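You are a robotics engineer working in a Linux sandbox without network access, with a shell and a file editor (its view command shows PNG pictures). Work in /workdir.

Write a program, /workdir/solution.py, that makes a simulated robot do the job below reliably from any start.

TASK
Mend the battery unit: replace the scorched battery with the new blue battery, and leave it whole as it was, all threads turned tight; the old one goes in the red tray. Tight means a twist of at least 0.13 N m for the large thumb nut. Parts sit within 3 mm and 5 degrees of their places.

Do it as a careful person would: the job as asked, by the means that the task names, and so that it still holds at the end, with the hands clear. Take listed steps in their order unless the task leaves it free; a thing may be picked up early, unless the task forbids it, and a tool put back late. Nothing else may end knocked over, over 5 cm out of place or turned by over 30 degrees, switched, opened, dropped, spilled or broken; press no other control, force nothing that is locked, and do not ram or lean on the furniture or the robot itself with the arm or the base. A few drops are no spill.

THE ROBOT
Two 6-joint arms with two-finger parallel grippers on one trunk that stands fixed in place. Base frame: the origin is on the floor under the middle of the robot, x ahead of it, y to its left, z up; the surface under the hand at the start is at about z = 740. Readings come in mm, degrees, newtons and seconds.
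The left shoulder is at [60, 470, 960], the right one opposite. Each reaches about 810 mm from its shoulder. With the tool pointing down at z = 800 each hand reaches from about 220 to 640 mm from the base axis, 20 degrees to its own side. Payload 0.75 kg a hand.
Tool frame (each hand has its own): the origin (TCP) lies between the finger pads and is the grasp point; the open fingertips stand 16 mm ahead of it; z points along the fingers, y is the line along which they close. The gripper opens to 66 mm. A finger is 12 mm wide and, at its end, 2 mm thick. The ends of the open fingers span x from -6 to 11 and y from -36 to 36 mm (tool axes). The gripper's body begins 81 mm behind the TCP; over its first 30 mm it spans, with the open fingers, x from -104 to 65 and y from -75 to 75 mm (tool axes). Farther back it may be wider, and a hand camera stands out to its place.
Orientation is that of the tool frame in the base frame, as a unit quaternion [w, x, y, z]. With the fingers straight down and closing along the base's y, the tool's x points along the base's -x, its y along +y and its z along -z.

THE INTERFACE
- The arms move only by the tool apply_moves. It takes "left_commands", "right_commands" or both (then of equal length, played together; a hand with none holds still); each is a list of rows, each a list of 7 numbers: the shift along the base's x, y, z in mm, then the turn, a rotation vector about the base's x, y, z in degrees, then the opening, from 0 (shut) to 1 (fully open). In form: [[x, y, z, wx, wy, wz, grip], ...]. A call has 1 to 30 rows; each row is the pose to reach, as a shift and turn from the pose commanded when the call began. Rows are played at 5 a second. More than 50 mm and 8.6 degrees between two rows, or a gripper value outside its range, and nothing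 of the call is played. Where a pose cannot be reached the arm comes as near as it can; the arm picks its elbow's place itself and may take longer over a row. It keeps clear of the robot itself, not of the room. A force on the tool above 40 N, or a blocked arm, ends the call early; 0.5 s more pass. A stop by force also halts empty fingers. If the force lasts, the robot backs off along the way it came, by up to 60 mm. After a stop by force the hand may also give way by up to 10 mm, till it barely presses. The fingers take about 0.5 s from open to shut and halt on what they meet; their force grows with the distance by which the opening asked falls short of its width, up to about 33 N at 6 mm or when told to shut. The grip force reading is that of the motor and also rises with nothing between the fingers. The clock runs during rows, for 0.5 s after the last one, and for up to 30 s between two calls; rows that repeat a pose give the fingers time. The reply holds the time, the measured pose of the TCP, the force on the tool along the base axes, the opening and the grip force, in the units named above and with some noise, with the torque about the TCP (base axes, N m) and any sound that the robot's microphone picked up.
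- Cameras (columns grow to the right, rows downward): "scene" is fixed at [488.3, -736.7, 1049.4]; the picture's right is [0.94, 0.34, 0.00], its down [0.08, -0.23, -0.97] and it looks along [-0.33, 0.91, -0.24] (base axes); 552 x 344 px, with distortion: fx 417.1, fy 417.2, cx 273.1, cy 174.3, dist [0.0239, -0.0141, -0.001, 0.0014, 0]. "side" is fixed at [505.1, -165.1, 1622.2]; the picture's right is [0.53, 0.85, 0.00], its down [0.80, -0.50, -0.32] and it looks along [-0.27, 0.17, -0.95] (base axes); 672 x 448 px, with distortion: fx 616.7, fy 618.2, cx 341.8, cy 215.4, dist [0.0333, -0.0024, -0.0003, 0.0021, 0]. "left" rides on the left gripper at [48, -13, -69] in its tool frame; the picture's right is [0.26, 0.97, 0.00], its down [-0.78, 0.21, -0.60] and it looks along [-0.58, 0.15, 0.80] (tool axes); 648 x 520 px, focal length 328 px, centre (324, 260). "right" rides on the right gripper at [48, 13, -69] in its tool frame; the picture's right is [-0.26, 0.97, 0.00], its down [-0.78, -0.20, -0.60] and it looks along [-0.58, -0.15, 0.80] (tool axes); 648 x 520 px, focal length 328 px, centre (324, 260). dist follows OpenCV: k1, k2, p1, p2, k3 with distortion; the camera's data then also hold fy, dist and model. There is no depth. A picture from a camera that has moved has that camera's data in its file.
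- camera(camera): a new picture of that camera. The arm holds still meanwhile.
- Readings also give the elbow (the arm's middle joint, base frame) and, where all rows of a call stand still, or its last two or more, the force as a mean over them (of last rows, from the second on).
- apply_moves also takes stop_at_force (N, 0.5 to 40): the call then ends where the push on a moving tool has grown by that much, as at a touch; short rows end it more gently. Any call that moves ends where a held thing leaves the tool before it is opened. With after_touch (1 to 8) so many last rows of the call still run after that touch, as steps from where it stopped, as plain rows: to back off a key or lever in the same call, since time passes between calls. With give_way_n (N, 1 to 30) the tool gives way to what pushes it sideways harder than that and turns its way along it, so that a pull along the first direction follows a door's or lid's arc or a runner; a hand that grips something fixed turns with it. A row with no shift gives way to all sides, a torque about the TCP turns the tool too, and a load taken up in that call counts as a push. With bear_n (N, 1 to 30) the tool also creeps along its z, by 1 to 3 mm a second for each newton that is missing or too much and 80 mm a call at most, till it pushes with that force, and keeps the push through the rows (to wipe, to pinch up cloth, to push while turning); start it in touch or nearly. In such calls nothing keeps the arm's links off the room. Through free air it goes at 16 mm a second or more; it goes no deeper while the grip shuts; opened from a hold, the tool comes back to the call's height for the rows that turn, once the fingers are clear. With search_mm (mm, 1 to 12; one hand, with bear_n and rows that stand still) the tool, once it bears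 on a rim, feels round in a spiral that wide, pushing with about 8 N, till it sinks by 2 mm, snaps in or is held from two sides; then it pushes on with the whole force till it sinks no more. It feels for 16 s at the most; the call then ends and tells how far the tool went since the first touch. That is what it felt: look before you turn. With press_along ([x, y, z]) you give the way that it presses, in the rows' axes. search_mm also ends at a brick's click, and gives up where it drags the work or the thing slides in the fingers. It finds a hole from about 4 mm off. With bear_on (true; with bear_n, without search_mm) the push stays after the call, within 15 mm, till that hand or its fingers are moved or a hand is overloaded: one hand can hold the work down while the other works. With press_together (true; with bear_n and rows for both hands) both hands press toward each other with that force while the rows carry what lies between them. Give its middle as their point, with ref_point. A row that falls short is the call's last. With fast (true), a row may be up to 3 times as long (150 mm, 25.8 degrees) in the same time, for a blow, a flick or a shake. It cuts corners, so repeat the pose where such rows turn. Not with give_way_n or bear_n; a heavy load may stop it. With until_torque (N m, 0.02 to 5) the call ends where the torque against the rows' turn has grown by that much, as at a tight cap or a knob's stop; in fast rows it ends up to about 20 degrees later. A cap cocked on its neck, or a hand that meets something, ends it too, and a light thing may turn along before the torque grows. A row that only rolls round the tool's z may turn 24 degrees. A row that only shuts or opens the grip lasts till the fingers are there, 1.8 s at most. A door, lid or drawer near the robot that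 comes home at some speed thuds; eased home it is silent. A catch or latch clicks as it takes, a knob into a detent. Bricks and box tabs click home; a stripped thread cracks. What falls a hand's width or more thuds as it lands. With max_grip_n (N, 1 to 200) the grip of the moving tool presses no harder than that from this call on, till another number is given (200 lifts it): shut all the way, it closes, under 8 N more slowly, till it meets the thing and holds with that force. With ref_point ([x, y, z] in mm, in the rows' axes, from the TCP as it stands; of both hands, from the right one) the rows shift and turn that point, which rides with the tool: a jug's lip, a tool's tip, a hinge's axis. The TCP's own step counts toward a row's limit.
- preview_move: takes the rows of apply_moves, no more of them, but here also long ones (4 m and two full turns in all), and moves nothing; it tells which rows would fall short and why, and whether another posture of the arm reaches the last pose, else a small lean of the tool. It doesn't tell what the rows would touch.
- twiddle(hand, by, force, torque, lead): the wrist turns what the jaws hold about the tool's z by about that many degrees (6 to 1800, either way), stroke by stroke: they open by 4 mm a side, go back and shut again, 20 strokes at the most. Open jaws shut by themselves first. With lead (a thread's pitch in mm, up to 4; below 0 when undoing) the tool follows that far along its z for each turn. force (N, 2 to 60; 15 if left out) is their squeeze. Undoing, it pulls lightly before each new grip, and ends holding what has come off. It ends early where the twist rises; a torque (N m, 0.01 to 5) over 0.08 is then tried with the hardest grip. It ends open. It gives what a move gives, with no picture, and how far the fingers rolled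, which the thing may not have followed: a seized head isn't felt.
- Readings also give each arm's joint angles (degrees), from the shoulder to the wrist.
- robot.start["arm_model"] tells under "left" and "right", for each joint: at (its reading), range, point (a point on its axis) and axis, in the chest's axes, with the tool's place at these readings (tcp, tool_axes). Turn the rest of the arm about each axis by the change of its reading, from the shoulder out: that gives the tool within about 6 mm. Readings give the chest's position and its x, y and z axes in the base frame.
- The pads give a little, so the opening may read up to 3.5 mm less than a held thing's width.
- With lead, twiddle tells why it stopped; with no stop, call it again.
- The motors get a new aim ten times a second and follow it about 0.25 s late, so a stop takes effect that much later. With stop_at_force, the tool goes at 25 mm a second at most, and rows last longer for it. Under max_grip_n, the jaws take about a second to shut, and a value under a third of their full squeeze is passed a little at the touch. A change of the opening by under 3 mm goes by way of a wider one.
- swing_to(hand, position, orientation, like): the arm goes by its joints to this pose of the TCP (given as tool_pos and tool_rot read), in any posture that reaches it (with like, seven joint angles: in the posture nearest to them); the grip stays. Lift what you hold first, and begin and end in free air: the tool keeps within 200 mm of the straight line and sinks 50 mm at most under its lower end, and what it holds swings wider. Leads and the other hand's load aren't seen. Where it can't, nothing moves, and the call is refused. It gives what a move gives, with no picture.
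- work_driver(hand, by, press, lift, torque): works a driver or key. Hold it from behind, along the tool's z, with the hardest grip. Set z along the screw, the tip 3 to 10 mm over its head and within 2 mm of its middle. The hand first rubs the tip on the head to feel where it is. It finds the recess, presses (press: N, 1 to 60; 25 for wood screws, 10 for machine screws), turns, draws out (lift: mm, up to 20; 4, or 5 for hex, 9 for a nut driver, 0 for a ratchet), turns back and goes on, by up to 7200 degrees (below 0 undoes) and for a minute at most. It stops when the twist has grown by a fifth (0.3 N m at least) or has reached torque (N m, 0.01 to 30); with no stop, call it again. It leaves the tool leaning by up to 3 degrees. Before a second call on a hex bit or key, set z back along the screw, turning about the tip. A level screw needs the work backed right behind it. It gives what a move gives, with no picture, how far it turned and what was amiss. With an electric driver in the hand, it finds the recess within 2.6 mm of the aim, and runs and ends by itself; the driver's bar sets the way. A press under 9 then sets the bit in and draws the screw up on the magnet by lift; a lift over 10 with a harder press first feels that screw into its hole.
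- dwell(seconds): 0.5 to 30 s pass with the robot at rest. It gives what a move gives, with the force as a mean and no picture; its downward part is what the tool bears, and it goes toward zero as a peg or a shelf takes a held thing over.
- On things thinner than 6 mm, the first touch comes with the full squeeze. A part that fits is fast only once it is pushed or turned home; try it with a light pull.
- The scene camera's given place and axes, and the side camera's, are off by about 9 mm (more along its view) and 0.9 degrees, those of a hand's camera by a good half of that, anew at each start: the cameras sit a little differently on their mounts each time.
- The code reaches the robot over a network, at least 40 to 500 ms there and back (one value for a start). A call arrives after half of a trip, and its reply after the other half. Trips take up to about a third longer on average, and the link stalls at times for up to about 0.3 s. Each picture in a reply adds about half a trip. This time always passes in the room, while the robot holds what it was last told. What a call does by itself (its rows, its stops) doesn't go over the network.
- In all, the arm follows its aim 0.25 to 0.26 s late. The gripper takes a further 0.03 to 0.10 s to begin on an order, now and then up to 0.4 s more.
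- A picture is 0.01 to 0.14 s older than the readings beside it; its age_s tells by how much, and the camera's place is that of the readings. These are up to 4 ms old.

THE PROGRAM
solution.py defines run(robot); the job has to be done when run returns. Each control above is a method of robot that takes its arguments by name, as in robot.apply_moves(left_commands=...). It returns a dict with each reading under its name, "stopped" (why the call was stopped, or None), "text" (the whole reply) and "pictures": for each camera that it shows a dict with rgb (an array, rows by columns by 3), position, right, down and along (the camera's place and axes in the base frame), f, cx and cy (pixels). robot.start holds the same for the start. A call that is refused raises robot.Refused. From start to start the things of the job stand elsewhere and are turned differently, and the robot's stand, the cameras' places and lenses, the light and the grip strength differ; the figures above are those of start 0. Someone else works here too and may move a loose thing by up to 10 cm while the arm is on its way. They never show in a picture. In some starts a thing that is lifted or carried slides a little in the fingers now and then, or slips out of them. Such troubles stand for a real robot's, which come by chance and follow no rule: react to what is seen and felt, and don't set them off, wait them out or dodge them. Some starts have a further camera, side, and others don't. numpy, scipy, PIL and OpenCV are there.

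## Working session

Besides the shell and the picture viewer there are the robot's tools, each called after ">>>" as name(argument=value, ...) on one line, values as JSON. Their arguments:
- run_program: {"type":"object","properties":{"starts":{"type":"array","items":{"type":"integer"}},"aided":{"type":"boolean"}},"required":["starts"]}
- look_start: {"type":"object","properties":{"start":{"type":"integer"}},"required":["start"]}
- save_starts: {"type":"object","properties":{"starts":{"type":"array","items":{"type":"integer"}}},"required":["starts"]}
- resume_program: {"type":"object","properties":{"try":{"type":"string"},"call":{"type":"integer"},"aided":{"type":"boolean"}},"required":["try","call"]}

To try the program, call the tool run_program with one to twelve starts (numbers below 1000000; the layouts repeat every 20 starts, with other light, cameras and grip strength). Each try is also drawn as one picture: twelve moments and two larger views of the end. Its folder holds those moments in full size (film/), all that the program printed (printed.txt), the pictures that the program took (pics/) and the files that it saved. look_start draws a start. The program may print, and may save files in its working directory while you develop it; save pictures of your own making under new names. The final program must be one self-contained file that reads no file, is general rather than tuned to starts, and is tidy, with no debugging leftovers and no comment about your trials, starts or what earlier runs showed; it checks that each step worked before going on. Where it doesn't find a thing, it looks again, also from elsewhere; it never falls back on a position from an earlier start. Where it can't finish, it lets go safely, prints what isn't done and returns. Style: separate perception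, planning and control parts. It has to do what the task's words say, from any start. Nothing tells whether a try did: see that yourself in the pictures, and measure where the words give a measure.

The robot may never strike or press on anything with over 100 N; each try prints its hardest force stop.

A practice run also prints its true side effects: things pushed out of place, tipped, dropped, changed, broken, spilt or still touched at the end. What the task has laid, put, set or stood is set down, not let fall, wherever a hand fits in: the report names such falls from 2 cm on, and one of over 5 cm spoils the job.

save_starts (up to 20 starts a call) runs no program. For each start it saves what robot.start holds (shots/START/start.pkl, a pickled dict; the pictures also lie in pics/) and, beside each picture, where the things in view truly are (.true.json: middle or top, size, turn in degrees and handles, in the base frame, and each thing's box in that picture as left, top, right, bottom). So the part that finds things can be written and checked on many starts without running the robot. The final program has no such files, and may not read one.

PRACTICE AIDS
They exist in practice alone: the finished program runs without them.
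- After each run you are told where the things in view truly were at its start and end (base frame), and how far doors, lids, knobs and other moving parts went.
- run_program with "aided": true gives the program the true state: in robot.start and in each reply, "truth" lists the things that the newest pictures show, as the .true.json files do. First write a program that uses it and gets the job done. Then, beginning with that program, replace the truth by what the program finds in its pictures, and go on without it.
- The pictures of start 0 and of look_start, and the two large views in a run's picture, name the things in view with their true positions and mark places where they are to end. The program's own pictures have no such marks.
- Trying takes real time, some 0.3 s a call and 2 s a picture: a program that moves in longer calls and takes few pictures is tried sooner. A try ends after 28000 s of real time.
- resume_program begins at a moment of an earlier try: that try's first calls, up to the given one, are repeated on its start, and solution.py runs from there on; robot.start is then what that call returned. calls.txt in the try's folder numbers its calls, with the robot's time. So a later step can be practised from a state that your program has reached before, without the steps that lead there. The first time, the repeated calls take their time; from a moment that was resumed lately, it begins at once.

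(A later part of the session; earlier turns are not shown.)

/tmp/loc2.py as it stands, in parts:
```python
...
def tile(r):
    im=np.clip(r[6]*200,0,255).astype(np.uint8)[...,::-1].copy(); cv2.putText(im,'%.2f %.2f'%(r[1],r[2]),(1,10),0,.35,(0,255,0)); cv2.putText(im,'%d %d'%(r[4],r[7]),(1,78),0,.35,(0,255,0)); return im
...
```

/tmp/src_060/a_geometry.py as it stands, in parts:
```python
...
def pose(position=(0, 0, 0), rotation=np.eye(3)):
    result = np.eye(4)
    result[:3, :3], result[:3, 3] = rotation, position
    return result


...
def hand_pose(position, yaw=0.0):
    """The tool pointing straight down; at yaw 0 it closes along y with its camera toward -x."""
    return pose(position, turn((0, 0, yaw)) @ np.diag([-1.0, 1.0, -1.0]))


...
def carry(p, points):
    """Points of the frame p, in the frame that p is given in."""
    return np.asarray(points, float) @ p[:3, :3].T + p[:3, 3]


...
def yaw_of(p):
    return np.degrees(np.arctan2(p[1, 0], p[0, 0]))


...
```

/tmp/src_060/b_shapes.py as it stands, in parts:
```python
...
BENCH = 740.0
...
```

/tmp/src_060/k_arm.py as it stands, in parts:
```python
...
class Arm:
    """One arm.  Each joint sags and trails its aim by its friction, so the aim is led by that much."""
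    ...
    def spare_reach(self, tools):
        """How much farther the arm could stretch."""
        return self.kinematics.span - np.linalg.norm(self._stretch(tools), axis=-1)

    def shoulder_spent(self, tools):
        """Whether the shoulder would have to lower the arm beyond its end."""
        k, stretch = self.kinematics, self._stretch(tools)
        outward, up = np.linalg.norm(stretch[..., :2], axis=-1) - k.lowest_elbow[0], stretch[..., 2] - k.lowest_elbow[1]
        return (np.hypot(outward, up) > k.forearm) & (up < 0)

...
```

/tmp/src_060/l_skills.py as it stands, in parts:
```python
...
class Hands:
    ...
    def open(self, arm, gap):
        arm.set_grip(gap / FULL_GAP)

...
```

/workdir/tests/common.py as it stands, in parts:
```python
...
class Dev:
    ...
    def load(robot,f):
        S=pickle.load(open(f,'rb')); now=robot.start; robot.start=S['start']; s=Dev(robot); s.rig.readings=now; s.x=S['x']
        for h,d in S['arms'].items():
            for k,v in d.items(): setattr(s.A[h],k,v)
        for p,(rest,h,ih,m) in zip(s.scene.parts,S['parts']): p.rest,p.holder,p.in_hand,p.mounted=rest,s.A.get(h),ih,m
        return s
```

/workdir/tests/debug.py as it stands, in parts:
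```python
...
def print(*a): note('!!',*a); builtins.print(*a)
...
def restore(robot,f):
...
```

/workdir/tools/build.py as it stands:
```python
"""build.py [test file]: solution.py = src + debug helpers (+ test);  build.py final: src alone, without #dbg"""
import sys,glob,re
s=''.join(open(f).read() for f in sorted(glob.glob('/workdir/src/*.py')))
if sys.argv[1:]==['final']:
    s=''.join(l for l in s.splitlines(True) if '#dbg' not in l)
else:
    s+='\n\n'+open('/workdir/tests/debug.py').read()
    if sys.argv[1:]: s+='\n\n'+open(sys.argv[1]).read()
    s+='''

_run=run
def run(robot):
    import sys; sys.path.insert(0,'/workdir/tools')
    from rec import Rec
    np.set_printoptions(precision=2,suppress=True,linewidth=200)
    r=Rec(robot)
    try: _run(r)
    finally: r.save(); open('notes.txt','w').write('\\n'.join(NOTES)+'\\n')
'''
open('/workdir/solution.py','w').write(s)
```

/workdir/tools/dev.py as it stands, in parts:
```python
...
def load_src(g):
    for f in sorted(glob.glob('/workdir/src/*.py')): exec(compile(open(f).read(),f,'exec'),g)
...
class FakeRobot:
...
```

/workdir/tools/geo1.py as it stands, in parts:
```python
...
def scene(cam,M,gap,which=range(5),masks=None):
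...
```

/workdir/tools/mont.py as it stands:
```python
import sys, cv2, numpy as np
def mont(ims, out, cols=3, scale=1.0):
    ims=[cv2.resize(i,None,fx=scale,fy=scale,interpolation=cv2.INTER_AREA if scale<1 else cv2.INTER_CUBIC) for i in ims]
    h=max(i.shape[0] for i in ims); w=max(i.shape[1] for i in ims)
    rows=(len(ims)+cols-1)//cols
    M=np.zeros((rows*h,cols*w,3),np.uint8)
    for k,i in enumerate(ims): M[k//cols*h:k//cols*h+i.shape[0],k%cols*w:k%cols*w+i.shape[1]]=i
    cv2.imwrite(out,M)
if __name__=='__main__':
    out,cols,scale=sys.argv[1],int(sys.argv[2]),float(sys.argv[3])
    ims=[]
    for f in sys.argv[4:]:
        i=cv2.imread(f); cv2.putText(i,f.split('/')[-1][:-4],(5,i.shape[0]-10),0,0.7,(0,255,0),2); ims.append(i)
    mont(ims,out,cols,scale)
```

```bash
cd /workdir; ls runs/061_start108/pics | grep png | tr '\n' ' ' | head -c 4000; echo; grep -v "s apply_moves$\|s camera$" runs/061_start108/calls.txt | head -60; cat tools/crop.py; cat tools/calls.py
```

```text
000_left.png 000_right.png 000_scene.png 000_side.png 006_left.png 008_left.png 011_left.png 016_right.png 018_right.png 021_right.png 024_right.png 027_right.png 038_right.png 048_right.png 059_right.png 070_right.png 080_right.png 091_right.png 098_right.png 101_right.png 1023_left.png 1025_left.png 1031_left.png 1033_left.png 1035_left.png 103_right.png 1040_left.png 1042_left.png 1048_left.png 1053_left.png 1059_left.png 106_right.png 1103_left.png 1109_left.png 1114_left.png 1119_left.png 113_right.png 115_right.png 1160_left.png 1166_left.png 117_right.png 1199_left.png 1201_left.png 1207_left.png 1209_left.png 1211_left.png 1217_left.png 1219_left.png 1225_left.png 1230_left.png 1235_left.png 123_right.png 125_right.png 1278_left.png 1284_left.png 1289_left.png 128_right.png 1294_left.png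 1335_left.png 1341_left.png 1346_left.png 1351_left.png 135_right.png 137_right.png 1388_left.png 1390_left.png 1396_left.png 1398_left.png 139_right.png 1400_left.png 1406_left.png 1408_left.png 1414_left.png 1419_left.png 1424_left.png 1465_left.png 146_right.png 1471_left.png 1476_left.png 1481_left.png 149_right.png 1515_left.png 1521_left.png 1526_left.png 1531_left.png 155_right.png 1564_left.png 1566_left.png 1572_left.png 1574_left.png 1576_left.png 1583_left.png 1585_left.png 1591_left.png 1596_left.png 1602_left.png 161_left.png 163_left.png 1647_left.png 1653_left.png 1662_left.png 1668_right.png 166_left.png 1670_right.png 1675_right.png 1677_right.png 1683_right.png 1688_right.png 168_left.png 1695_right.png 1698_right.png 1700_right.png 1705_right.png 1708_right.png 170_left.png 1714_right.png 1727_right.png 172_left.png 1735_right.png 1743_right.png 1751_right.png 175_left.png 177_left.png 1780_right.png 1811_right.png 1834_right.png 1844_right.png 185_left.png 187_left.png 189_left.png 191_left.png 194_left.png 196_left.png 202_left.png 206_left.png 212_left.png 247_left.png 254_left.png 259_left.png 294_left.png 300_left.png 305_left.png 310_left.png 347_left.png 350_left.png 356_left.png 358_left.png 360_left.png 365_left.png 367_left.png 374_left.png 379_left.png 413_left.png 419_left.png 424_left.png 429_left.png 463_left.png 469_left.png 474_left.png 509_left.png 511_left.png 517_left.png 519_left.png 521_left.png 526_left.png 528_left.png 535_left.png 540_left.png 545_left.png 579_left.png 585_left.png 591_left.png 596_left.png 629_left.png 635_left.png 640_left.png 645_left.png 687_left.png 689_left.png 695_left.png 697_left.png 699_left.png 706_left.png 708_left.png 714_left.png 719_left.png 724_left.png 759_left.png 765_left.png 770_left.png 776_left.png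 819_left.png 822_left.png 824_left.png 831_left.png 833_left.png 835_left.png 841_left.png 843_left.png 849_left.png 854_left.png 859_left.png 903_left.png 909_left.png 914_left.png 919_left.png 962_left.png 968_left.png 974_left.png 979_left.png 
1 1.7 s swing_to
2 3.3 s swing_to
10 15.9 s swing_to
129 249.2 s swing_to
1586 3923.0 s swing_to
1766 4217.8 s swing_to
"""crop.py run name call...: crops about the true place of a thing (by the stated camera)"""
from dev import *
L,P=load_run('../runs/'+sys.argv[1]); name=sys.argv[2]; ims=[]
want=list(map(int,sys.argv[3:]))
for i,c,p,l,t in P:
    if want and i not in want: continue
    T=[x for x in t or [] if name in x['name'] and 'centre' in x]
    if not T: continue
    d=np.array(T[0]['centre'])-p['position']; z=d@p['along']; u=p['f']*(d@p['right'])/z+p['cx']; v=p['f']*(d@p['down'])/z+p['cy']
    r=int(p['f']*(max(T[0]['size'])*0.7+22)/z); im=cv2.copyMakeBorder(cv2.imread(p['file']),300,300,300,300,0)
    if not(0<u<648 and 0<v<520): continue
    cr=cv2.resize(im[int(v)+300-r:int(v)+300+r,int(u)+300-r:int(u)+300+r],(300,300),interpolation=cv2.INTER_CUBIC)
    cv2.putText(cr,'%d z%d t%d'%(i,z,T[0].get('tilt',0)),(5,20),0,0.6,(0,160,0),2); ims.append(cr)
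mont(ims[:20],'../view/a.jpg',5,1)
"""calls.py run first last: readings"""
from dev import *
L=pickle.load(open('../runs/'+sys.argv[1]+'/log.pkl','rb')); a,b=map(int,sys.argv[2:4]); W=sys.argv[4:] or ['nut','case']
for i,(n,k,r) in enumerate(L[a:b],a):
    if n=='apply_moves':
        s='left' if 'left_commands' in k else 'right'; c=k[s+'_commands']
        print(i,s[0],len(c),np.array(c[-1]).round(1).tolist(),r[s+'_tool_pos'],r[s+'_finger_gap'],'F',r[s+'_wrist_force'],'j6',r[s+'_joint angles'][6],(r['stopped'] or '')[11:60])
    elif n=='camera': print(i,[(x['name'][-4:],x['centre'],x['yaw'],x.get('tilt',0)) for x in r['truth'] if any(w in x['name'] for w in W) and 'centre' in x])
```

```bash
cd /workdir; cat src/k_arm.py
```

```text
# ======================================================================================
# Control: the arms
# ======================================================================================

OUT_OF_REACH = "out of reach"    # how a reply tells that a move fell short


class Kinematics:
    """The six moving joints of one arm."""

    def __init__(self, start, side):
        model = start["arm_model"][side]
        chest = pose(start["chest position"], np.array(start["chest axes"], float).T)
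        self.moving = [i for i, (low, high) in enumerate(model["range"]) if high > low]
        self.home = np.array(model["at"], float)[self.moving]
        self.lowest, self.highest = np.array(model["range"], float)[self.moving].T
        self.points = carry(chest, np.array(model["point"])[self.moving])
        self.axes = unit(np.array(model["axis"])[self.moving] @ chest[:3, :3].T)
        self.tool = chest @ pose(model["tcp"], Rotation.from_matrix(np.array(model["tool_axes"]).T).as_matrix())
        self.shoulder = self.points[1]
        upper_arm, self.forearm = self.points[2] - self.shoulder, length(self.points[4] - self.points[2])
        self.span = length(upper_arm) + self.forearm
        lowered = turn(self.axes[1] * (self.highest[1] - self.home[1])) @ upper_arm
        self.lowest_elbow = np.array([length(lowered[:2]), lowered[2]])    # outward and up from the shoulder
        self.hand_length = length(self.tool[:3, 3] - self.points[4])

    def forward(self, joints):
        """The tool's pose, and its motion per degree of each joint."""
        link, axes, points = np.eye(4), [], []
        for axis, point, angle in zip(self.axes, self.points, joints - self.home):
            axes.append(link[:3, :3] @ axis)
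            points.append(carry(link, point))
            rotation = turn(axis * angle)
            link = link @ pose(point - rotation @ point, rotation)
        tool = link @ self.tool
        axes = np.array(axes)
        return tool, np.r_[np.radians(np.cross(axes, tool[:3, 3] - points)).T, axes.T]

    def solve(self, tool, joints):
        """Joint angles near the given ones for the tool's pose, or as near it as they get."""
        scale = np.array([1, 1, 1, 3, 3, 3.0])
        for _ in range(40):
            reached, jacobian = self.forward(joints)
            a = jacobian * scale[:, None]
            step = np.linalg.solve(a.T @ a + 0.02 * np.eye(6), a.T @ (motion(reached, tool) * scale))
            joints = joints + step * min(1.0, 15 / max(np.abs(step).max(), 1e-9))
            joints[2] = max(joints[2], 8.0)
            if np.abs(step).max() < 0.005:
                break
        return joints


class Rig:
    """The link to the robot; keeps the newest readings."""

    def __init__(self, robot):
        self.robot, self.readings = robot, robot.start

    def call(self, control, **arguments):
        reply = getattr(self.robot, control)(**arguments)
        if "left_tool_pos" in reply:
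            self.readings = reply
        return reply


class Arm:
    """One arm.  Each joint sags and trails its aim by its friction, so the aim is led by that much."""

    TRAIL = np.array([0.11, 0.88, 0.22, 0.09, 0.09, 0.05])
    SAG = np.array([0.0, -1.5, -0.45, 0.0, 0.0, 0.0])
    SCATTER = np.array([0.08, 0.12, 0.14, 0.08, 0.1, 0.1])
    MOUNTS = {"left": pose((48.5, -12.5, -67.9), turn((-31.2, -23.95, 72.45))),
              "right": pose((48.5, 12.5, -70.3), turn((-25.75, -33.35, 100.82)))}

    def __init__(self, rig, side):
        self.rig, self.side = rig, side
        self.kinematics = Kinematics(rig.robot.start, side)
        self.mount = self.MOUNTS[side]    # the camera in the tool frame
        self.error = np.zeros(15)         # of the readings, as the Registration has it
        self.sag = self.SAG.copy()
        self.lead = -np.sign(self.SAG) * self.TRAIL
        self.aim = self.joints + self.sag + self.lead
        self.grip = 1.0

    def reading(self, name):
        return self.rig.readings[f"{self.side}_{name}"]

    @property
    def joints(self):
        return np.array(self.reading("joint angles"), float)[self.kinematics.moving]

    @property
    def gap(self):
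        return float(self.reading("finger_gap"))

    @property
    def place(self):
        return np.array(self.reading("tool_pos"), float)

    def true_pose(self, joints, place):
        """The tool's pose that goes with these readings."""
        offsets, foot, passing = np.split(self.error, (6, 9))
        forward = self.kinematics.forward
        return moved(pose(place - forward(joints)[0][:3, 3] + foot) @ forward(joints + offsets)[0], passing)

    @property
    def tool(self):
        return self.true_pose(self.joints, self.place)

    @property
    def roll_sense(self):
        """+1 where the last joint turns the tool anticlockwise, seen from above."""
        return np.sign(self.kinematics.forward(self.joints)[1][5, 5])

    @property
    def roll_angle(self):
        return self.roll_sense * self.joints[5]

    @property
    def roll_trail(self):
        """How far the last joint's aim lies ahead of it, anticlockwise."""
        return self.roll_sense * (self.aim - self.joints)[5]

    def _stretch(self, tools):
        """From the shoulder to the wrist, for any number of tool poses."""
        k = self.kinematics
        return tools[..., :3, 3] - self.error[6:9] - k.hand_length * tools[..., :3, 2] - k.shoulder

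    def spare_reach(self, tools):
        """How much farther the arm could stretch."""
        return self.kinematics.span - np.linalg.norm(self._stretch(tools), axis=-1)

    def shoulder_spent(self, tools):
        """Whether the shoulder would have to lower the arm beyond its end."""
        k, stretch = self.kinematics, self._stretch(tools)
        outward, up = np.linalg.norm(stretch[..., :2], axis=-1) - k.lowest_elbow[0], stretch[..., 2] - k.lowest_elbow[1]
        return (np.hypot(outward, up) > k.forearm) & (up < 0)

    def roll_at(self, tools):
        """About the roll_angle that goes with tool poses that point down."""
        stretch = self._stretch(tools)
        facing = np.arctan2(-tools[..., 1, 0], -tools[..., 0, 0])
        return wrap(np.degrees(facing - np.arctan2(stretch[..., 1], stretch[..., 0])))

    def within_reach(self, tool, spare=12.0):
        """The pose, drawn level toward the shoulder as far as need be."""
        stretch = self._stretch(tool)
        excess = length(stretch[:2]) - np.sqrt((self.kinematics.span - spare) ** 2 - stretch[2] ** 2)
        return pose((*(-max(excess, 0.0) * unit(stretch[:2])), 0.0)) @ tool

    def _spaced(self, aims):
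        """The aims, with more put in wherever a step is longer than a row may be."""
        spaced, forward = [], self.kinematics.forward
        for before, aim in zip([self.aim] + aims, aims):
            step = motion(forward(before)[0], forward(aim)[0])
            turning = 8.0 if np.abs(aim - before)[:5].max() > 0.01 else 23.0
            count = int(max(length(step[:3]) / 46, length(step[3:]) / turning)) + 1
            spaced += list(np.linspace(before, aim, count + 1)[1:])
        return spaced

    def _play(self, aims, **options):
        """Send joint aims as rows; returns why a call was stopped or fell short, or None."""
        k, slack = self.kinematics, self.aim - self.joints - self.lead
        aims = self._spaced([np.clip(aim, k.lowest + 0.5, k.highest - 0.5) for aim in aims])
        for first in range(0, len(aims), 30):
            origin, part = k.forward(self.aim)[0], aims[first:first + 30]
            rows = [[*motion(origin, k.forward(aim)[0]).tolist(), self.grip] for aim in part]
            reply = self.rig.call("apply_moves", **{f"{self.side}_commands": rows}, **options)
            stopped = reply["stopped"] or next((name for name in reply if OUT_OF_REACH in name), None)
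            self.aim = part[-1]
            if stopped:
                self.aim, self.lead = self.joints + self.sag, np.zeros(6)
                return stopped
        self.lead = np.clip(self.aim - self.joints - slack, -self.TRAIL, self.TRAIL)
        return None

    def _led(self, path):
        """Aims that make the joints follow the path, and each joint's lead at its end."""
        aims, lead, before = [], self.lead, self.joints
        for joints in path:
            change = joints - before
            going = np.abs(change) > 0.06
            lead = np.where(going, np.sign(change) * self.TRAIL, lead)
            before = np.where(going, joints, before)
            aims.append(before + self.sag + lead)
        return aims, lead

    def posture(self, target):
        """Joint angles with which the tool truly has the target pose; the wrist keeps its way of bending."""
        k, start = self.kinematics, self.joints + self.error[:6]
        target = moved(k.forward(start)[0], motion(self.tool, target))
        joints = k.solve(target, start)
        if joints[4] < 0:
            joints = k.solve(target, joints * (1, 1, 1, 1, -1, 1) + (0, 0, 0, 180, 0, 180))
        return wrap(joints - self.error[:6])

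    def _path(self, targets, stride):
        """Joint angles along straight lines through the targets, slowing down at the end."""
        k, start, path = self.kinematics, self.joints, []
        for target in targets:
            end = self.posture(target)
            first, last = k.forward(start)[0][:3, 3], k.forward(end)[0][:3, 3]
            turning = max(np.abs(end - start)[3:].max(), *(length(k.forward(joints)[1][3:] @ (end - start))
                                                           for joints in (start, end)))
            count = int(max(length(last - first) / stride, turning / 6)) + 1
            finish = (0.5, 0.15, 0.0) if target is targets[-1] else (0.0,)
            for share in np.r_[np.arange(1, count), count - np.array(finish)] / count:
                between = start + share * (end - start)
                path.append(k.solve(pose(first + share * (last - first), k.forward(between)[0][:3, :3]), between))
            start = end
        return path

    def swing(self, position):
        """Go to a pose in free air by the robot's own means, which makes the commanded pose known."""
        self.rig.call("swing_to", hand=self.side, position=position.tolist(),
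                      orientation=[0.0, 0.0, 1.0, 0.0], like=self.reading("joint angles"))
        self.aim = self.kinematics.solve(hand_pose(position), self.joints)
        self.lead = np.clip(self.aim - self.joints - self.sag, -self.TRAIL, self.TRAIL)

    def travel(self, *targets, stride=25.0, wait=3, touching=False):
        """Move in straight lines; returns why the move was stopped, or None."""
        start = self.joints
        aims, lead = self._led(self._path(targets, stride))
        stopped = self._play(aims + aims[-1:] * wait)
        if not stopped:
            went = np.abs(self.joints - start) > 0.4
            self.lead = np.where(went, lead, self.lead)
            if wait >= 3 and not touching:
                self.sag += 0.25 * went * np.clip(self.aim - self.joints - self.lead - self.sag, -1, 1)
        return stopped

    def _trim(self, miss, tolerance):
        """The change of those joints that are worth moving for this miss."""
        jacobian = self.kinematics.forward(self.joints)[1] / tolerance[:, None]
        miss, best, change = miss / tolerance, np.inf, np.zeros(6)
        for bits in range(1, 64):
            choice = np.flatnonzero([bits >> j & 1 for j in range(6)])
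            columns = jacobian[:, choice]
            step = np.linalg.solve(columns.T @ columns + 0.5 * np.eye(len(choice)), columns.T @ miss)
            cost = (np.sum((miss - columns @ step) ** 2) + 0.5 * step @ step
                    + np.sum((columns * self.SCATTER[choice]) ** 2))
            if cost < best:
                best, change = cost, np.zeros(6)
                change[choice] = step
        return change

    def settle(self, target, tolerance, tries=8):
        """Close in on the target in steps that fall a little short."""
        tolerance = np.array(tolerance, float)
        for _ in range(tries):
            miss = motion(self.tool, target)
            if np.abs(miss / tolerance).max() < 1:
                return True
            start, change = self.joints, self._trim(miss, tolerance)
            way = np.sign(change)
            pulling = way * np.maximum(self.lead * way, 0.8 * self.TRAIL) + 0.7 * change
            resting = np.clip(self.lead, -0.7 * self.TRAIL, 0.7 * self.TRAIL)
            self._play([self.aim - self.lead + np.where(way != 0, pulling, resting)] * 5)
            self.lead = np.where((self.joints - start) * way > 0.15, way * self.TRAIL, self.lead)
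        return np.abs(motion(self.tool, target) / tolerance).max() < 1

    def set_grip(self, opening, **options):
        self.grip = float(np.clip(opening, 0.0, 1.0))
        return self._play([self.aim], **options)

    def roll(self, angle, stride=22.0, wait=1, **options):
        """Turn the last joint alone, anticlockwise seen from above."""
        count = int(abs(angle) / stride) + 1
        step = np.eye(6)[5] * self.roll_sense * angle / count
        return self._play([self.aim + step * min(n + 1, count) for n in range(count + wait)], **options)

    def _bearing(self, shift):
        """The aim with which the tool would rest this far from where it is held now."""
        k = self.kinematics
        return k.solve(pose(shift) @ k.forward(self.joints)[0], self.joints) + self.sag

    def bear(self, depth):
        """Let the arm go slack but for a downward push, as if it were to sink so deep."""
        return self._play([self._bearing((0, 0, -depth))] * 3)

    def pull(self, height):
        """Pull straight up with the big joints alone, so that a thing that stays isn't dragged aside."""
        lifting = self.kinematics.forward(self.joints)[1][2] * (0, 1, 1, 0, 0, 0)
        change = height * lifting / (lifting @ lifting) + np.sign(lifting) * self.TRAIL
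        return self._play([self.joints + self.sag + share * change for share in (0.5, 0.75, 1, 1, 1)])
```

```bash
cd /workdir; python3 - <<'E'
import cv2,numpy as np
ns=[187,189,194,196,202,206,212,247,254,259,294,300,305,310,347,350]
ims=[]
for n in ns:
    im=cv2.imread(f'runs/061_start108/pics/{n:03d}_left.png'); im=cv2.resize(im[:400,:500],(400,320),interpolation=cv2.INTER_AREA); cv2.putText(im,str(n),(5,20),0,0.7,(0,200,0),2); ims.append(im)
cv2.imwrite('view/a.jpg',np.vstack([np.hstack(ims[i:i+4]) for i in range(0,16,4)]))
E
```

```text
(no output)
```

View /workdir/view/a.jpg

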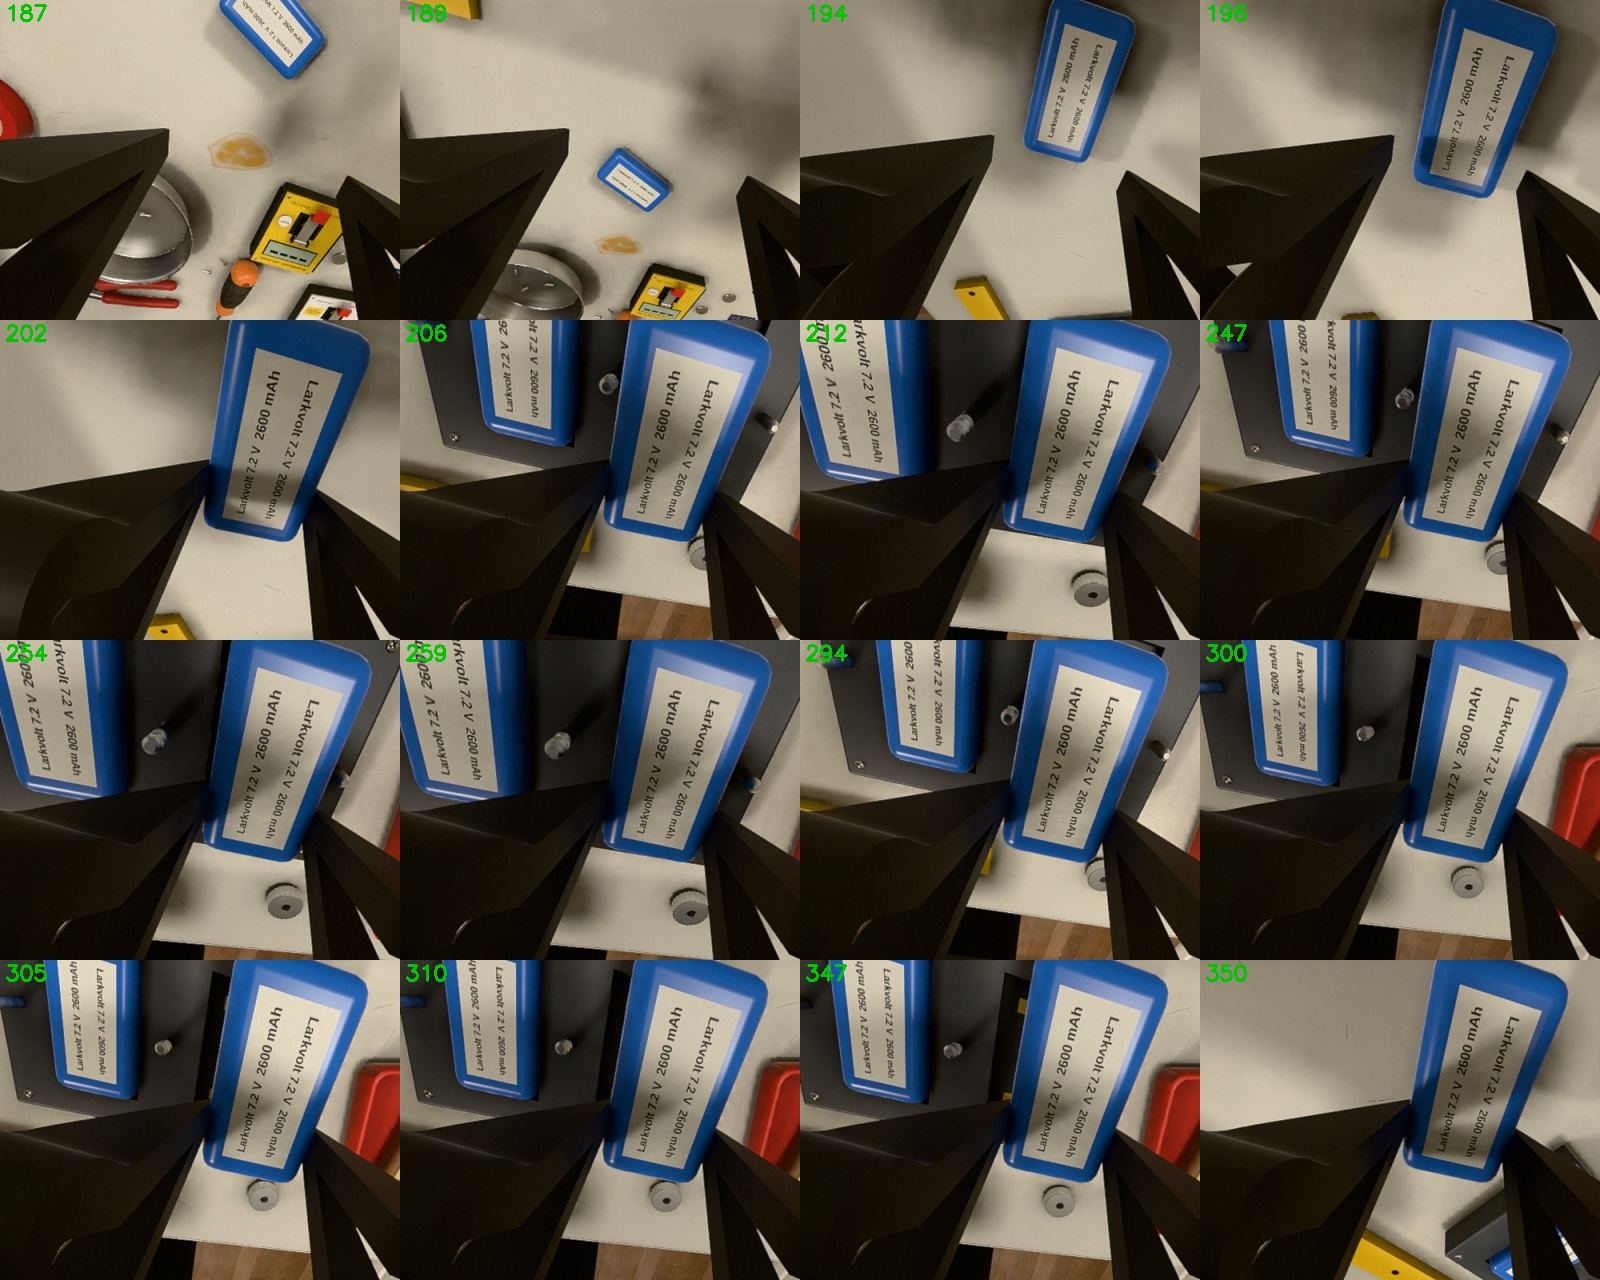

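```bash
cd /workdir; cp solution.py /tmp/final_061.py; rm -rf /tmp/src_061; cp -r src /tmp/src_061; python3 tools/build.py; cat tests/debug.py; sed -n 185,200p runs/061_start108/calls.txt; awk 'NR>=200 && NR<=345' runs/061_start108/calls.txt | tr '\n' ';' | sed 's/ s apply_moves//g'
```

```text
import pickle,builtins
NOTES=[]
def _fmt(a):
    if isinstance(a,(float,np.floating)): return '%.2f'%a
    if isinstance(a,tuple): return '('+' '.join(map(_fmt,a))+')'
    return str(a)
def note(*a): NOTES.append(' '.join(map(_fmt,a)))
def print(*a): note('!!',*a); builtins.print(*a)
_PK=('lying','rest','known','mounted','perched','in_hand','made_out'); _AK=('mount','error','sag','lead','aim','grip')
def snapshot(job):
    r=job.hands.rig.robot; h=job.hands
    S=dict(start={k:v for k,v in getattr(job,'first',r.start).items() if k!='pictures'},arms=[{k:getattr(a,k) for k in _AK} for a in job.arms],
        parts=[({k:getattr(p,k) for k in _PK},p.holder and p.holder.side) for p in job.scene.parts],bare=h.bench.bare,clutter=h.bench.clutter,
        resting=[a.side for a in h.resting],calibrated=[a.side for a in h.calibrated],surveyed=h.surveyed,cov=job.scene.registration.covariance)
    pickle.dump(S,open('snap_%d.pkl'%(len(r.log)-1),'wb'))
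def restore(robot,f):
    S=pickle.load(open(f,'rb')); now=robot.start; robot.start=S['start']; job=Job(robot); job.first=S['start']; h=job.hands; h.rig.readings=now
    A={a.side:a for a in job.arms}
    for a,d in zip(job.arms,S['arms']): a.__dict__.update(d)
    for p,(d,s) in zip(job.scene.parts,S['parts']): p.__dict__.update(d); p.holder=A.get(s)
    h.bench.bare,h.bench.clutter,h.surveyed=S['bare'],S['clutter'],S['surveyed']; h.resting={A[s] for s in S['resting']}; h.calibrated={A[s] for s in S['calibrated']}
    h.bench.front=h.bench.grid[np.argmax(h.bench.bare.mean(1)>0.3*h.bench.bare.mean(1).max()),0,0]
    job.scene.registration.covariance=S['cov']; job.scene.registration.looked_from={a:a.tool for a in job.arms}
    return job

def _attempt(job,name,step):
    for k in range(6):
        try:
            if k: job.free_hands(); job.find_parts()
            note('==',name,k,'call',len(job.hands.rig.robot.log)-1); step(); return True
        except job.troubles as t: print(name,t)
    return False
Job.attempt=_attempt; Job.find_again=Job.find_parts
185 393.4 s apply_moves
186 395.1 s apply_moves
187 396.8 s apply_moves
188 400.5 s apply_moves
189 402.8 s apply_moves
190 404.5 s apply_moves
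191 406.2 s apply_moves
192 407.9 s apply_moves
193 409.7 s apply_moves
194 413.5 s apply_moves
195 416.6 s apply_moves
196 418.2 s apply_moves
197 419.9 s apply_moves
198 421.6 s apply_moves
199 423.3 s apply_moves
200 426.4 s apply_moves
200 426.4;201 428.7;202 430.4;203 432.1;204 433.8;205 435.5;206 439.6;207 442.3;208 444.8;209 445.0 s camera;210 448.0;211 449.7;212 451.4;213 453.1;214 454.8;215 455.0 s camera;216 456.8;217 458.5;218 460.2;219 461.9;220 462.1 s camera;221 463.9;222 465.6;223 467.3;224 469.0;225 472.1;226 475.4;227 477.1;228 478.9;229 480.6;230 482.3;231 485.2;232 487.3;233 489.0;234 490.6;235 492.3;236 494.0;237 498.2;238 502.1;239 503.8;240 505.5;241 507.2;242 508.8;243 511.8;244 513.9;245 515.5;246 517.2;247 518.9;248 520.6;249 524.5;250 527.8;251 530.4;252 530.5 s camera;253 533.6;254 535.3;255 537.0;256 538.6;257 540.3;258 540.5 s camera;259 542.3;260 544.0;261 545.8;262 547.5;263 547.6 s camera;264 549.5;265 551.2;266 552.9;267 554.5;268 554.7 s camera;269 556.5;270 558.2;271 559.9;272 561.6;273 568.2;274 574.8;275 576.5;276 578.2;277 579.9;278 581.6;279 588.4;280 589.7;281 596.3;282 598.0;283 599.6;284 601.3;285 603.0;286 608.6;287 612.3;288 614.0;289 615.7;290 617.4;291 619.1;292 625.6;293 632.2;294 633.9;295 635.5;296 637.2;297 638.9;298 645.5;299 649.2;300 652.1;301 654.4;302 654.5 s camera;303 660.9;304 661.1 s camera;305 663.7;306 666.4;307 667.7;308 668.8;309 671.5;310 671.6 s camera;311 675.5;312 675.6 s camera;313 678.3;314 678.5 s camera;315 681.3;316 682.4;317 685.0;318 687.6;319 687.7 s camera;320 693.4;321 693.6 s camera;322 696.8;323 698.5;324 700.2;325 701.9;326 703.6;327 703.7 s camera;328 705.6;329 707.2;330 708.9;331 710.6;332 710.8 s camera;333 712.6;334 714.3;335 716.0;336 717.7;337 720.8;338 722.9;339 724.6;340 726.3;341 728.0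;342 729.7;343 733.0;344 735.3;345 736.9;
```

>>> run_program(starts=[108,105], aided=true)

```text
start 108: the program ran to its end; ended at 1342 s after 700 calls; force stops 0; side effects: none; picture: runs/062_start108/film.png
truly, at the start (base frame, mm): blue battery middle [365.0, -6.0, 763.0], turned -90.0 degrees; blue battery middle [335.0, 160.0, 749.0], turned -28.0 degrees; yellow clamp bar middle [365.0, -40.0, 778.0], turned -90.0 degrees; large thumb nut middle [365.0, -40.0, 789.0], turned -90.0 degrees; scorched battery middle [365.0, -74.0, 763.0], turned -90.0 degrees; red tray top [331.0, -219.0, 744.0], turned -76.0 degrees; red tray middle [331.0, -219.0, 753.0], turned -76.0 degrees; battery unit case middle [365.0, -40.0, 765.0], turned -90.0 degrees; insulating tape middle [495.0, 40.0, 749.0], turned -90.0 degrees; small screw middle [549.0, 129.0, 756.0], turned 70.0 degrees; parts bin middle [590.0, -100.0, 802.0], turned -90.0 degrees; red plug middle [401.0, -410.0, 746.0], turned -90.0 degrees; pencil middle [585.0, -245.0, 744.0], turned 8.0 degrees; steel parts dish middle [570.0, 150.0, 761.0], turned -90.0 degrees; tester's TEST key middle [525.0, 307.0, 764.0], slid to -0.0 (shut 0.0, open 2.0); cell tester's contact clip middle [515.0, 333.0, 770.0], turned to -0.0 degrees (shut 0.0, open 100.0)
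truly, at the end (base frame, mm): blue battery middle [363.0, -6.0, 763.0], turned -92.0 degrees; blue battery middle [361.0, -73.0, 763.0], turned -91.0 degrees; yellow clamp bar middle [362.0, -40.0, 778.0], turned -91.0 degrees; large thumb nut middle [362.0, -40.0, 789.0], turned 139.0 degrees; scorched battery middle [331.0, -217.0, 753.0], turned -91.0 degrees; red tray top [331.0, -219.0, 744.0], turned -76.0 degrees; red tray middle [331.0, -219.0, 753.0], turned -76.0 degrees; red plug middle [401.0, -410.0, 746.0], turned -90.0 degrees; red lead middle [315.0, -460.0, 743.0]; red plug middle [401.0, -510.0, 746.0], turned -90.0 degrees; cell tester middle [545.0, 330.0, 754.0], turned -96.0 degrees; small circuit board middle [500.0, 470.0, 744.0], turned -83.0 degrees; white plug middle [400.0, -562.0, 746.0], turned -90.0 degrees; rechargeable cell middle [538.0, 425.0, 742.0], turned -66.0 degrees; battery unit case middle [362.0, -40.0, 765.0], turned -91.0 degrees; rechargeable cell middle [579.0, 398.0, 742.0], turned -116.0 degrees
truly, parts that move: tester's TEST key slides from 0 (shut) to 2 (open) mm: -0 at the start, -0 to -0 on the way, -0 at the end; cell tester's contact clip turns from 0 (shut) to 100 (open) degrees: -0 at the start, -0 to -0 on the way, -0 at the end
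Trying to put in the new battery: the new battery doesn't go into its place.
Trying to put in the new battery: the new battery doesn't go into its place.
The thumb nut is tight at about 0.30 N m.
The battery unit is mended.

start 105: the program ran to its end; ended at 870 s after 415 calls; force stops 0; side effects: none; picture: runs/062_start105/film.png
truly, at the start (base frame, mm): blue battery middle [315.0, 44.0, 763.0], turned -90.0 degrees; blue battery middle [306.0, 151.0, 749.0], turned 166.0 degrees; yellow clamp bar middle [315.0, 10.0, 778.0], turned -90.0 degrees; large thumb nut middle [315.0, 10.0, 789.0], turned -90.0 degrees; scorched battery middle [315.0, -24.0, 763.0], turned -90.0 degrees; red tray top [301.0, -187.0, 744.0], turned -92.0 degrees; red tray middle [301.0, -187.0, 753.0], turned -92.0 degrees; battery unit case middle [315.0, 10.0, 765.0], turned -90.0 degrees; insulating tape middle [445.0, 90.0, 749.0], turned -90.0 degrees; parts bin middle [540.0, -50.0, 802.0], turned -90.0 degrees; steel parts dish middle [520.0, 200.0, 761.0], turned -90.0 degrees; red plug middle [351.0, -360.0, 746.0], turned -90.0 degrees; pencil middle [535.0, -195.0, 744.0], turned 8.0 degrees; tester's TEST key middle [475.0, 357.0, 764.0], slid to -0.0 (shut 0.0, open 2.0); cell tester's contact clip middle [465.0, 383.0, 770.0], turned to -0.0 degrees (shut 0.0, open 100.0); red lead middle [265.0, -410.0, 743.0]
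truly, at the end (base frame, mm): blue battery middle [313.0, 48.0, 763.0], turned -91.0 degrees; blue battery middle [312.0, -19.0, 763.0], turned 89.0 degrees; yellow clamp bar middle [313.0, 15.0, 778.0], turned -91.0 degrees; large thumb nut middle [312.0, 15.0, 789.0], turned -21.0 degrees; scorched battery middle [302.0, -185.0, 753.0], turned -92.0 degrees; red tray top [301.0, -187.0, 744.0], turned -92.0 degrees; red plug middle [351.0, -360.0, 746.0], turned -90.0 degrees; red lead middle [265.0, -410.0, 743.0]; cell tester's contact clip middle [465.0, 383.0, 770.0], turned to -0.0 degrees (shut 0.0, open 100.0); red plug middle [351.0, -460.0, 746.0], turned -90.0 degrees; red tray middle [301.0, -187.0, 753.0], turned -92.0 degrees; tester's TEST key middle [475.0, 357.0, 764.0], slid to -0.0 (shut 0.0, open 2.0); white plug middle [350.0, -512.0, 746.0], turned -90.0 degrees; cell tester middle [495.0, 380.0, 754.0], turned -96.0 degrees; small screw middle [511.0, 221.0, 756.0], turned -24.0 degrees; yellow plug middle [352.0, -564.0, 746.0], turned -90.0 degrees
truly, parts that move: tester's TEST key slides from 0 (shut) to 2 (open) mm: -0 at the start, -0 to -0 on the way, -0 at the end; cell tester's contact clip turns from 0 (shut) to 100 (open) degrees: -0 at the start, -0 to -0 on the way, -0 at the end; cell charger's contact clip turns from 0 (shut) to 100 (open) degrees: -0 at the start, -0 to -0 on the way, -0 at the end
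Trying to put on the thumb nut: the thumb nut has slipped out of the fingers.
The thumb nut is tight at about 0.32 N m.
The battery unit is mended.
```

```bash
cd /workdir; awk '/== put in the new/{f=1} f' runs/062_start108/notes.txt | grep -v "^fit\|^track" | cut -c1-170 | head -90
```

```text
== put in the new battery call 127 t 241.80
fetch new battery 0 left False 2635 roll -68.00 tilt 0.00
look left new battery call 132
    fit case 0 0.90 152 [-0.76 -0.82  0.7  -0.12 -0.17  0.06] [0.15 1.29 0.84] 0.63
    fit new battery 0 1.00 132 [ 2.03 -0.29 -0.07 -0.16 -0.11  0.15] [0.12 0.08 0.38] 0.57
look left new battery call 134
    fit case 0 0.84 138 [-0.29 -0.06  0.38 -0.07 -0.11 -0.01] [0.14 1.09 0.6 ] 0.47
    fit new battery 0 1.00 136 [ 0.32  0.12  0.14 -0.14 -0.1   0.02] [0.08 0.07 0.22] 0.34
at new battery [ 0.12  0.25 -0.36  0.18  0.29 -0.14]
look left new battery call 139
    fit new battery 0 0.94 114 [-0.    0.07  0.09 -0.44 -0.25  0.62] [0.08 0.09 0.18] 0.27
    fit case 0 0.91 92 [-0.22  0.   -0.07  0.02 -0.01 -0.  ] [0.19 1.   0.8 ] 0.41
in hand [18.75 -0.07 12.15] [-0.28 -0.47] 36.30
look left case call 142
    fit new battery 0 0.95 116 [ 0.04  0.04  0.14  0.18 -0.16  0.01] [0.1  0.08 0.18] 0.09
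    fit case 0 0.97 162 [ 1.17  0.57 -0.45 -0.5  -0.3  -0.11] [0.17 0.08 0.13] 1.70
look left case call 148
    fit new battery 0 0.94 116 [ 0.06  0.05  0.11  0.28 -0.22  0.01] [0.1  0.08 0.18] 0.13
    fit case 0 0.91 98 [ 0.2   0.37  0.18  0.03 -0.08 -0.11] [0.21 0.09 0.13] 0.90
line up [-1.1   2.39 -9.49  4.37  2.79 -0.11]
look left case call 153
    fit new battery 0 0.98 120 [ 0.   -0.    0.01 -0.   -0.02  0.01] [0.07 0.08 0.16] 0.01
    fit case 0 0.93 70 [-0.01 -0.25 -0.11 -0.09 -0.1  -0.04] [0.25 0.09 0.13] 0.75
line up [ 0.63 -0.46 -0.23  3.71  2.44 -0.03]
pass 9.60 (0 0 0) ([-4.64  6.34 10.6 ] 2.43 -0.01)
pass 9.60 (1.50 0 0.70) ([-4.23  7.72 10.69] 2.22 0.67)
pass 9.60 (-1.50 0 -0.70) ([-4.67  6.65 12.36] 2.24 -0.72)
pass 9.60 (0 1.20 -0.40) ([-4.25  6.2  12.9 ] 2.23 -0.34)
pass 9.60 (0 -1.20 0.40) ([-3.85  7.34 10.87] 2.22 0.47)
look left case call 185
    fit new battery 0 0.98 119 [-0.07 -0.08 -0.23 -0.19  0.68 -0.16] [0.1  0.08 0.18] 0.26
    fit case 0 0.96 159 [-0.09  0.   -0.15 -0.1  -0.03  0.1 ] [0.18 0.08 0.12] 0.42
look left case call 191
    fit new battery 0 0.98 120 [ 0.05  0.04  0.11  0.21 -0.23  0.05] [0.08 0.08 0.17] 0.11
    fit case 0 0.91 85 [ 0.37  0.14  0.08 -0.06 -0.16 -0.14] [0.18 0.09 0.12] 0.93
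line up [ 0.05 -0.04 -3.11  3.45  2.07 -0.17]
pass 9.60 (0 0 0) ([-3.78  6.68 12.33] 2.12 0.00)
pass 9.60 (1.50 0 0.70) ([-3.06  7.09 10.64] 2.12 0.59)
pass 9.60 (-1.50 0 -0.70) ([-5.2   6.62 11.7 ] 1.82 -0.42)
pass 9.60 (0 1.20 -0.40) ([-3.47  3.56 10.44] 3.02 -0.48)
pass 9.60 (0 -1.20 0.40) ([-3.6   7.24 10.68] 1.72 0.48)
look left case call 223
    fit new battery 0 0.98 119 [-0.03 -0.04 -0.16  0.03  0.57 -0.12] [0.08 0.08 0.17] 0.20
    fit case 0 0.93 159 [-0.05 -0.17 -0.35 -0.17 -0.04 -0.1 ] [0.16 0.08 0.11] 0.85
look left case call 229
    fit new battery 0 0.99 121 [-0.02 -0.01 -1.07  0.41  2.55 -0.19] [0.07 0.08 0.17] 0.94
    fit case 0 0.90 102 [ 0.08  0.23  0.21  0.02 -0.12 -0.03] [0.18 0.09 0.12] 0.64
line up [-0.86  1.08 -4.83  2.97 -0.29  0.29]
pass 9.60 (0 0 0) ([  5.12 -10.82  52.47] 5.51 -0.09)
pass 9.60 (1.50 0 0.70) ([  5.21 -10.06  52.72] 5.44 0.66)
pass 9.60 (-1.50 0 -0.70) ([  4.98 -16.66  81.1 ] 7.79 -0.82)
pass 9.60 (0 1.20 -0.40) ([ 3.5  -9.86 73.82] 5.70 -0.45)
pass 9.60 (0 -1.20 0.40) ([  7.97 -15.    90.81] 8.34 0.71)
!! Trying to put in the new battery: the new battery doesn't go into its place.
call 263
look left new battery call 266
    fit new battery 0 0.99 123 [-0.45 -0.   -3.67  0.18  8.59 -0.11] [0.07 0.09 0.16] 3.12
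    fit case 0 0.86 70 [ 0.15 -0.17  0.1   0.   -0.07 -0.16] [0.2  0.16 0.39] 0.30
in hand [18.14 -0.09 16.89] [11.43  0.58] 36.30
park new battery [ 30.  150.    9.5] 59.76 2718.03
look left new battery call 269
    fit new battery 0 0.98 123 [-0.23  0.01 -1.65 -0.1   4.2   0.18] [0.06 0.09 0.18] 1.51
    fit case 0 0.88 259 [-0.52  0.71 -0.01 -0.05 -0.44  0.11] [0.21 0.51 0.39] 1.23
down new battery 0.35 0.41
look left new battery call 275
    fit case 0 0.97 244 [-0.19  0.07  0.04 -0.09 -0.11 -0.01] [0.15 0.31 0.25] 0.57
    fit new battery 0 1.00 143 [ 0.03 -0.19 -0.26 -0.01  0.1   0.27] [0.09 0.07 0.26] 0.43
== put in the new battery call 275 t 583.20
fetch new battery 0 left False 2633 roll -71.00 tilt 0.00
look left new battery call 277
    fit case 0 0.90 338 [ 0.59 -0.36  0.05  0.01 -0.24  0.04] [0.19 0.37 0.27] 0.97
    fit new battery 0 1.00 142 [ 0.17 -0.12 -0.1  -0.01 -0.01 -0.12] [0.1  0.08 0.31] 0.18
look left new battery call 279
    fit case 0 0.84 310 [ 0.23 -0.13  0.23 -0.05 -0.12  0.08] [0.18 0.35 0.19] 0.61
    fit new battery 0 1.00 136 [ 0.01  0.08  0.17 -0.05 -0.08  0.07] [0.08 0.06 0.2 ] 0.34
at new battery [-0.08 -0.2   0.83 -0.19 -0.26  0.07]
look left new battery call 284
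    fit new battery 0 0.97 117 [ 0.16  0.    0.26 -0.03  0.01  0.12] [0.08 0.08 0.17] 0.11
    fit case 0 0.84 259 [-0.13  0.14  0.08 -0.01 -0.03  0.04] [0.18 0.39 0.26] 0.51
in hand [19.5  -0.   13.34] [-0.03  0.07] 36.30
look left case call 286
    fit new battery 0 0.97 117 [ 0.1   0.05  0.2   0.19 -0.53  0.03] [0.08 0.08 0.18] 0.20
    fit case 0 0.95 148 [ 0.61 -0.27 -0.34 -0.29 -0.22 -0.06] [0.18 0.08 0.11] 1.03
look left case call 292
    fit new battery 0 0.97 117 [-0.    0.05  0.02  0.31 -0.14  0.05] [0.09 0.08 0.18] 0.11
    fit case 0 0.92 107 [ 0.09  0.37  0.13  0.05 -0.05 -0.07] [0.19 0.09 0.12] 0.83
line up [-0.88  1.27 -8.11  3.53  2.76 -0.05]
look left case call 297
    fit new battery 0 0.98 118 [ 0.02  0.03  0.05  0.16 -0.06 -0.02] [0.09 0.08 0.18] 0.06
    fit case 0 0.91 89 [ 0.01 -0.04  0.07 -0.03 -0.05 -0.03] [0.17 0.08 0.11] 0.34
```

```bash
cd /workdir; grep -n "^park\|^fetch\|^==" runs/062_start108/notes.txt; cat > tools/map.py <<'E'
"""map.py run snap: the bench map with the reach of both arms"""
from dev import *
g={}; load_src(g); exec(open('/workdir/tests/debug.py').read(),g)
globals().update({k:v for k,v in g.items() if not k.startswith('__')})
Arm.tool=property(lambda s:hand_pose((300,300,1000)))
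run='../runs/'+sys.argv[1]; L=pickle.load(open(run+'/log.pkl','rb')); job=restore(FakeRobot(L[0][2]),run+'/snap_%s.pkl'%sys.argv[2])
b=job.scene.bench; G=b.grid
room=b.room(G.reshape(-1,3),skip=job.scene.new).reshape(G.shape[:2])
tools=np.tile(hand_pose((0,0,0)),(*G.shape[:2],1,1)); tools[...,:3,3]=G; tools[...,2,3]=BENCH+22
im=np.zeros((*G.shape[:2],3),np.uint8); im[room>0]=110; im[room>8]=170; im[room>26]=220; im[b.clutter]=(0,0,120)
im=cv2.resize(im,None,fx=4,fy=4,interpolation=0)
for a,c in zip(job.arms,((255,0,0),(0,160,0))):
    for lim in (2,20):
        m=cv2.resize(((a.spare_reach(tools)>lim)&~a.shoulder_spent(tools)).astype(np.uint8),None,fx=4,fy=4,interpolation=0)
        cv2.drawContours(im,cv2.findContours(m,cv2.RETR_LIST,cv2.CHAIN_APPROX_NONE)[0],-1,c,1)
for p in job.scene.parts+[job.scene.case]:
    pts=carry(p.pose,p.half*[(1,1,0),(1,-1,0),(-1,-1,0),(-1,1,0)])[:,:2]-G[0,0,:2]
    cv2.polylines(im,[np.int32(pts[:,::-1])],True,(0,200,255),1); print(p.name,p.pose[:3,3].round(),round(yaw_of(p.pose)))
print(G[0,0],G[-1,-1],[a.error.round(1) for a in job.arms])
cv2.imwrite('../view/a.jpg',im[::-1,::-1])
E
cd tools; python3 map.py 062_start108 127
```

```text
15:== take off the thumb nut call 17 t 25.00
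63:park thumb nut [-100.  -70.    6.] -90.01 113.26
73:== take off the clamp bar call 90 t 172.20
85:park clamp bar [-100.   80.    5.] 0.12 440.92
93:== lay the scorched battery in the tray call 108 t 204.30
94:fetch scorched battery 0 right False 19 roll 126.00 tilt 0.00
112:== put in the new battery call 127 t 241.80
113:fetch new battery 0 left False 2635 roll -68.00 tilt 0.00
171:park new battery [ 30.  150.    9.5] 59.76 2718.03
179:== put in the new battery call 275 t 583.20
180:fetch new battery 0 left False 2633 roll -71.00 tilt 0.00
238:park new battery [ 40.  160.    9.5] 30.43 2693.94
246:== put in the new battery call 414 t 860.20
247:fetch new battery 0 left False 2627 roll -102.00 tilt 0.00
287:== put on the clamp bar call 497 t 1023.00
288:fetch clamp bar 0 right False 3 roll 22.00 tilt 0.00
314:== put on the thumb nut call 529 t 1084.70
315:fetch thumb nut 0 right False 1 roll -60.00 tilt 0.00
341:== turn the thumb nut tight call 554 t 1141.80
case [371. -40. 740.] 0
red tray [ 337. -220.  753.] 14
good battery [371.  -6. 764.] 0
scorched battery [ 337. -219.  754.] -1
new battery [339. 160. 750.] 61
clamp bar [271.  40. 745.] 0
thumb nut [ 273. -108.  746.] -90
case [371. -40. 740.] 0
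[ 140. -520.  740.] [700. 520. 740.] [array([-0.5, -0.2, -0. ,  1.4, -1. ,  0.1, -0.5,  1.6,  0.2,  0. ,  0.1,  0. ,  0. ,  0. , -0. ]), array([-1.4, -0.3, -0.5,  3.7,  0.1,  0.2,  0.7, -1.5, -0.7, -0. , -0.2, -0.6, -0. ,  0.3,  0. ])]
```

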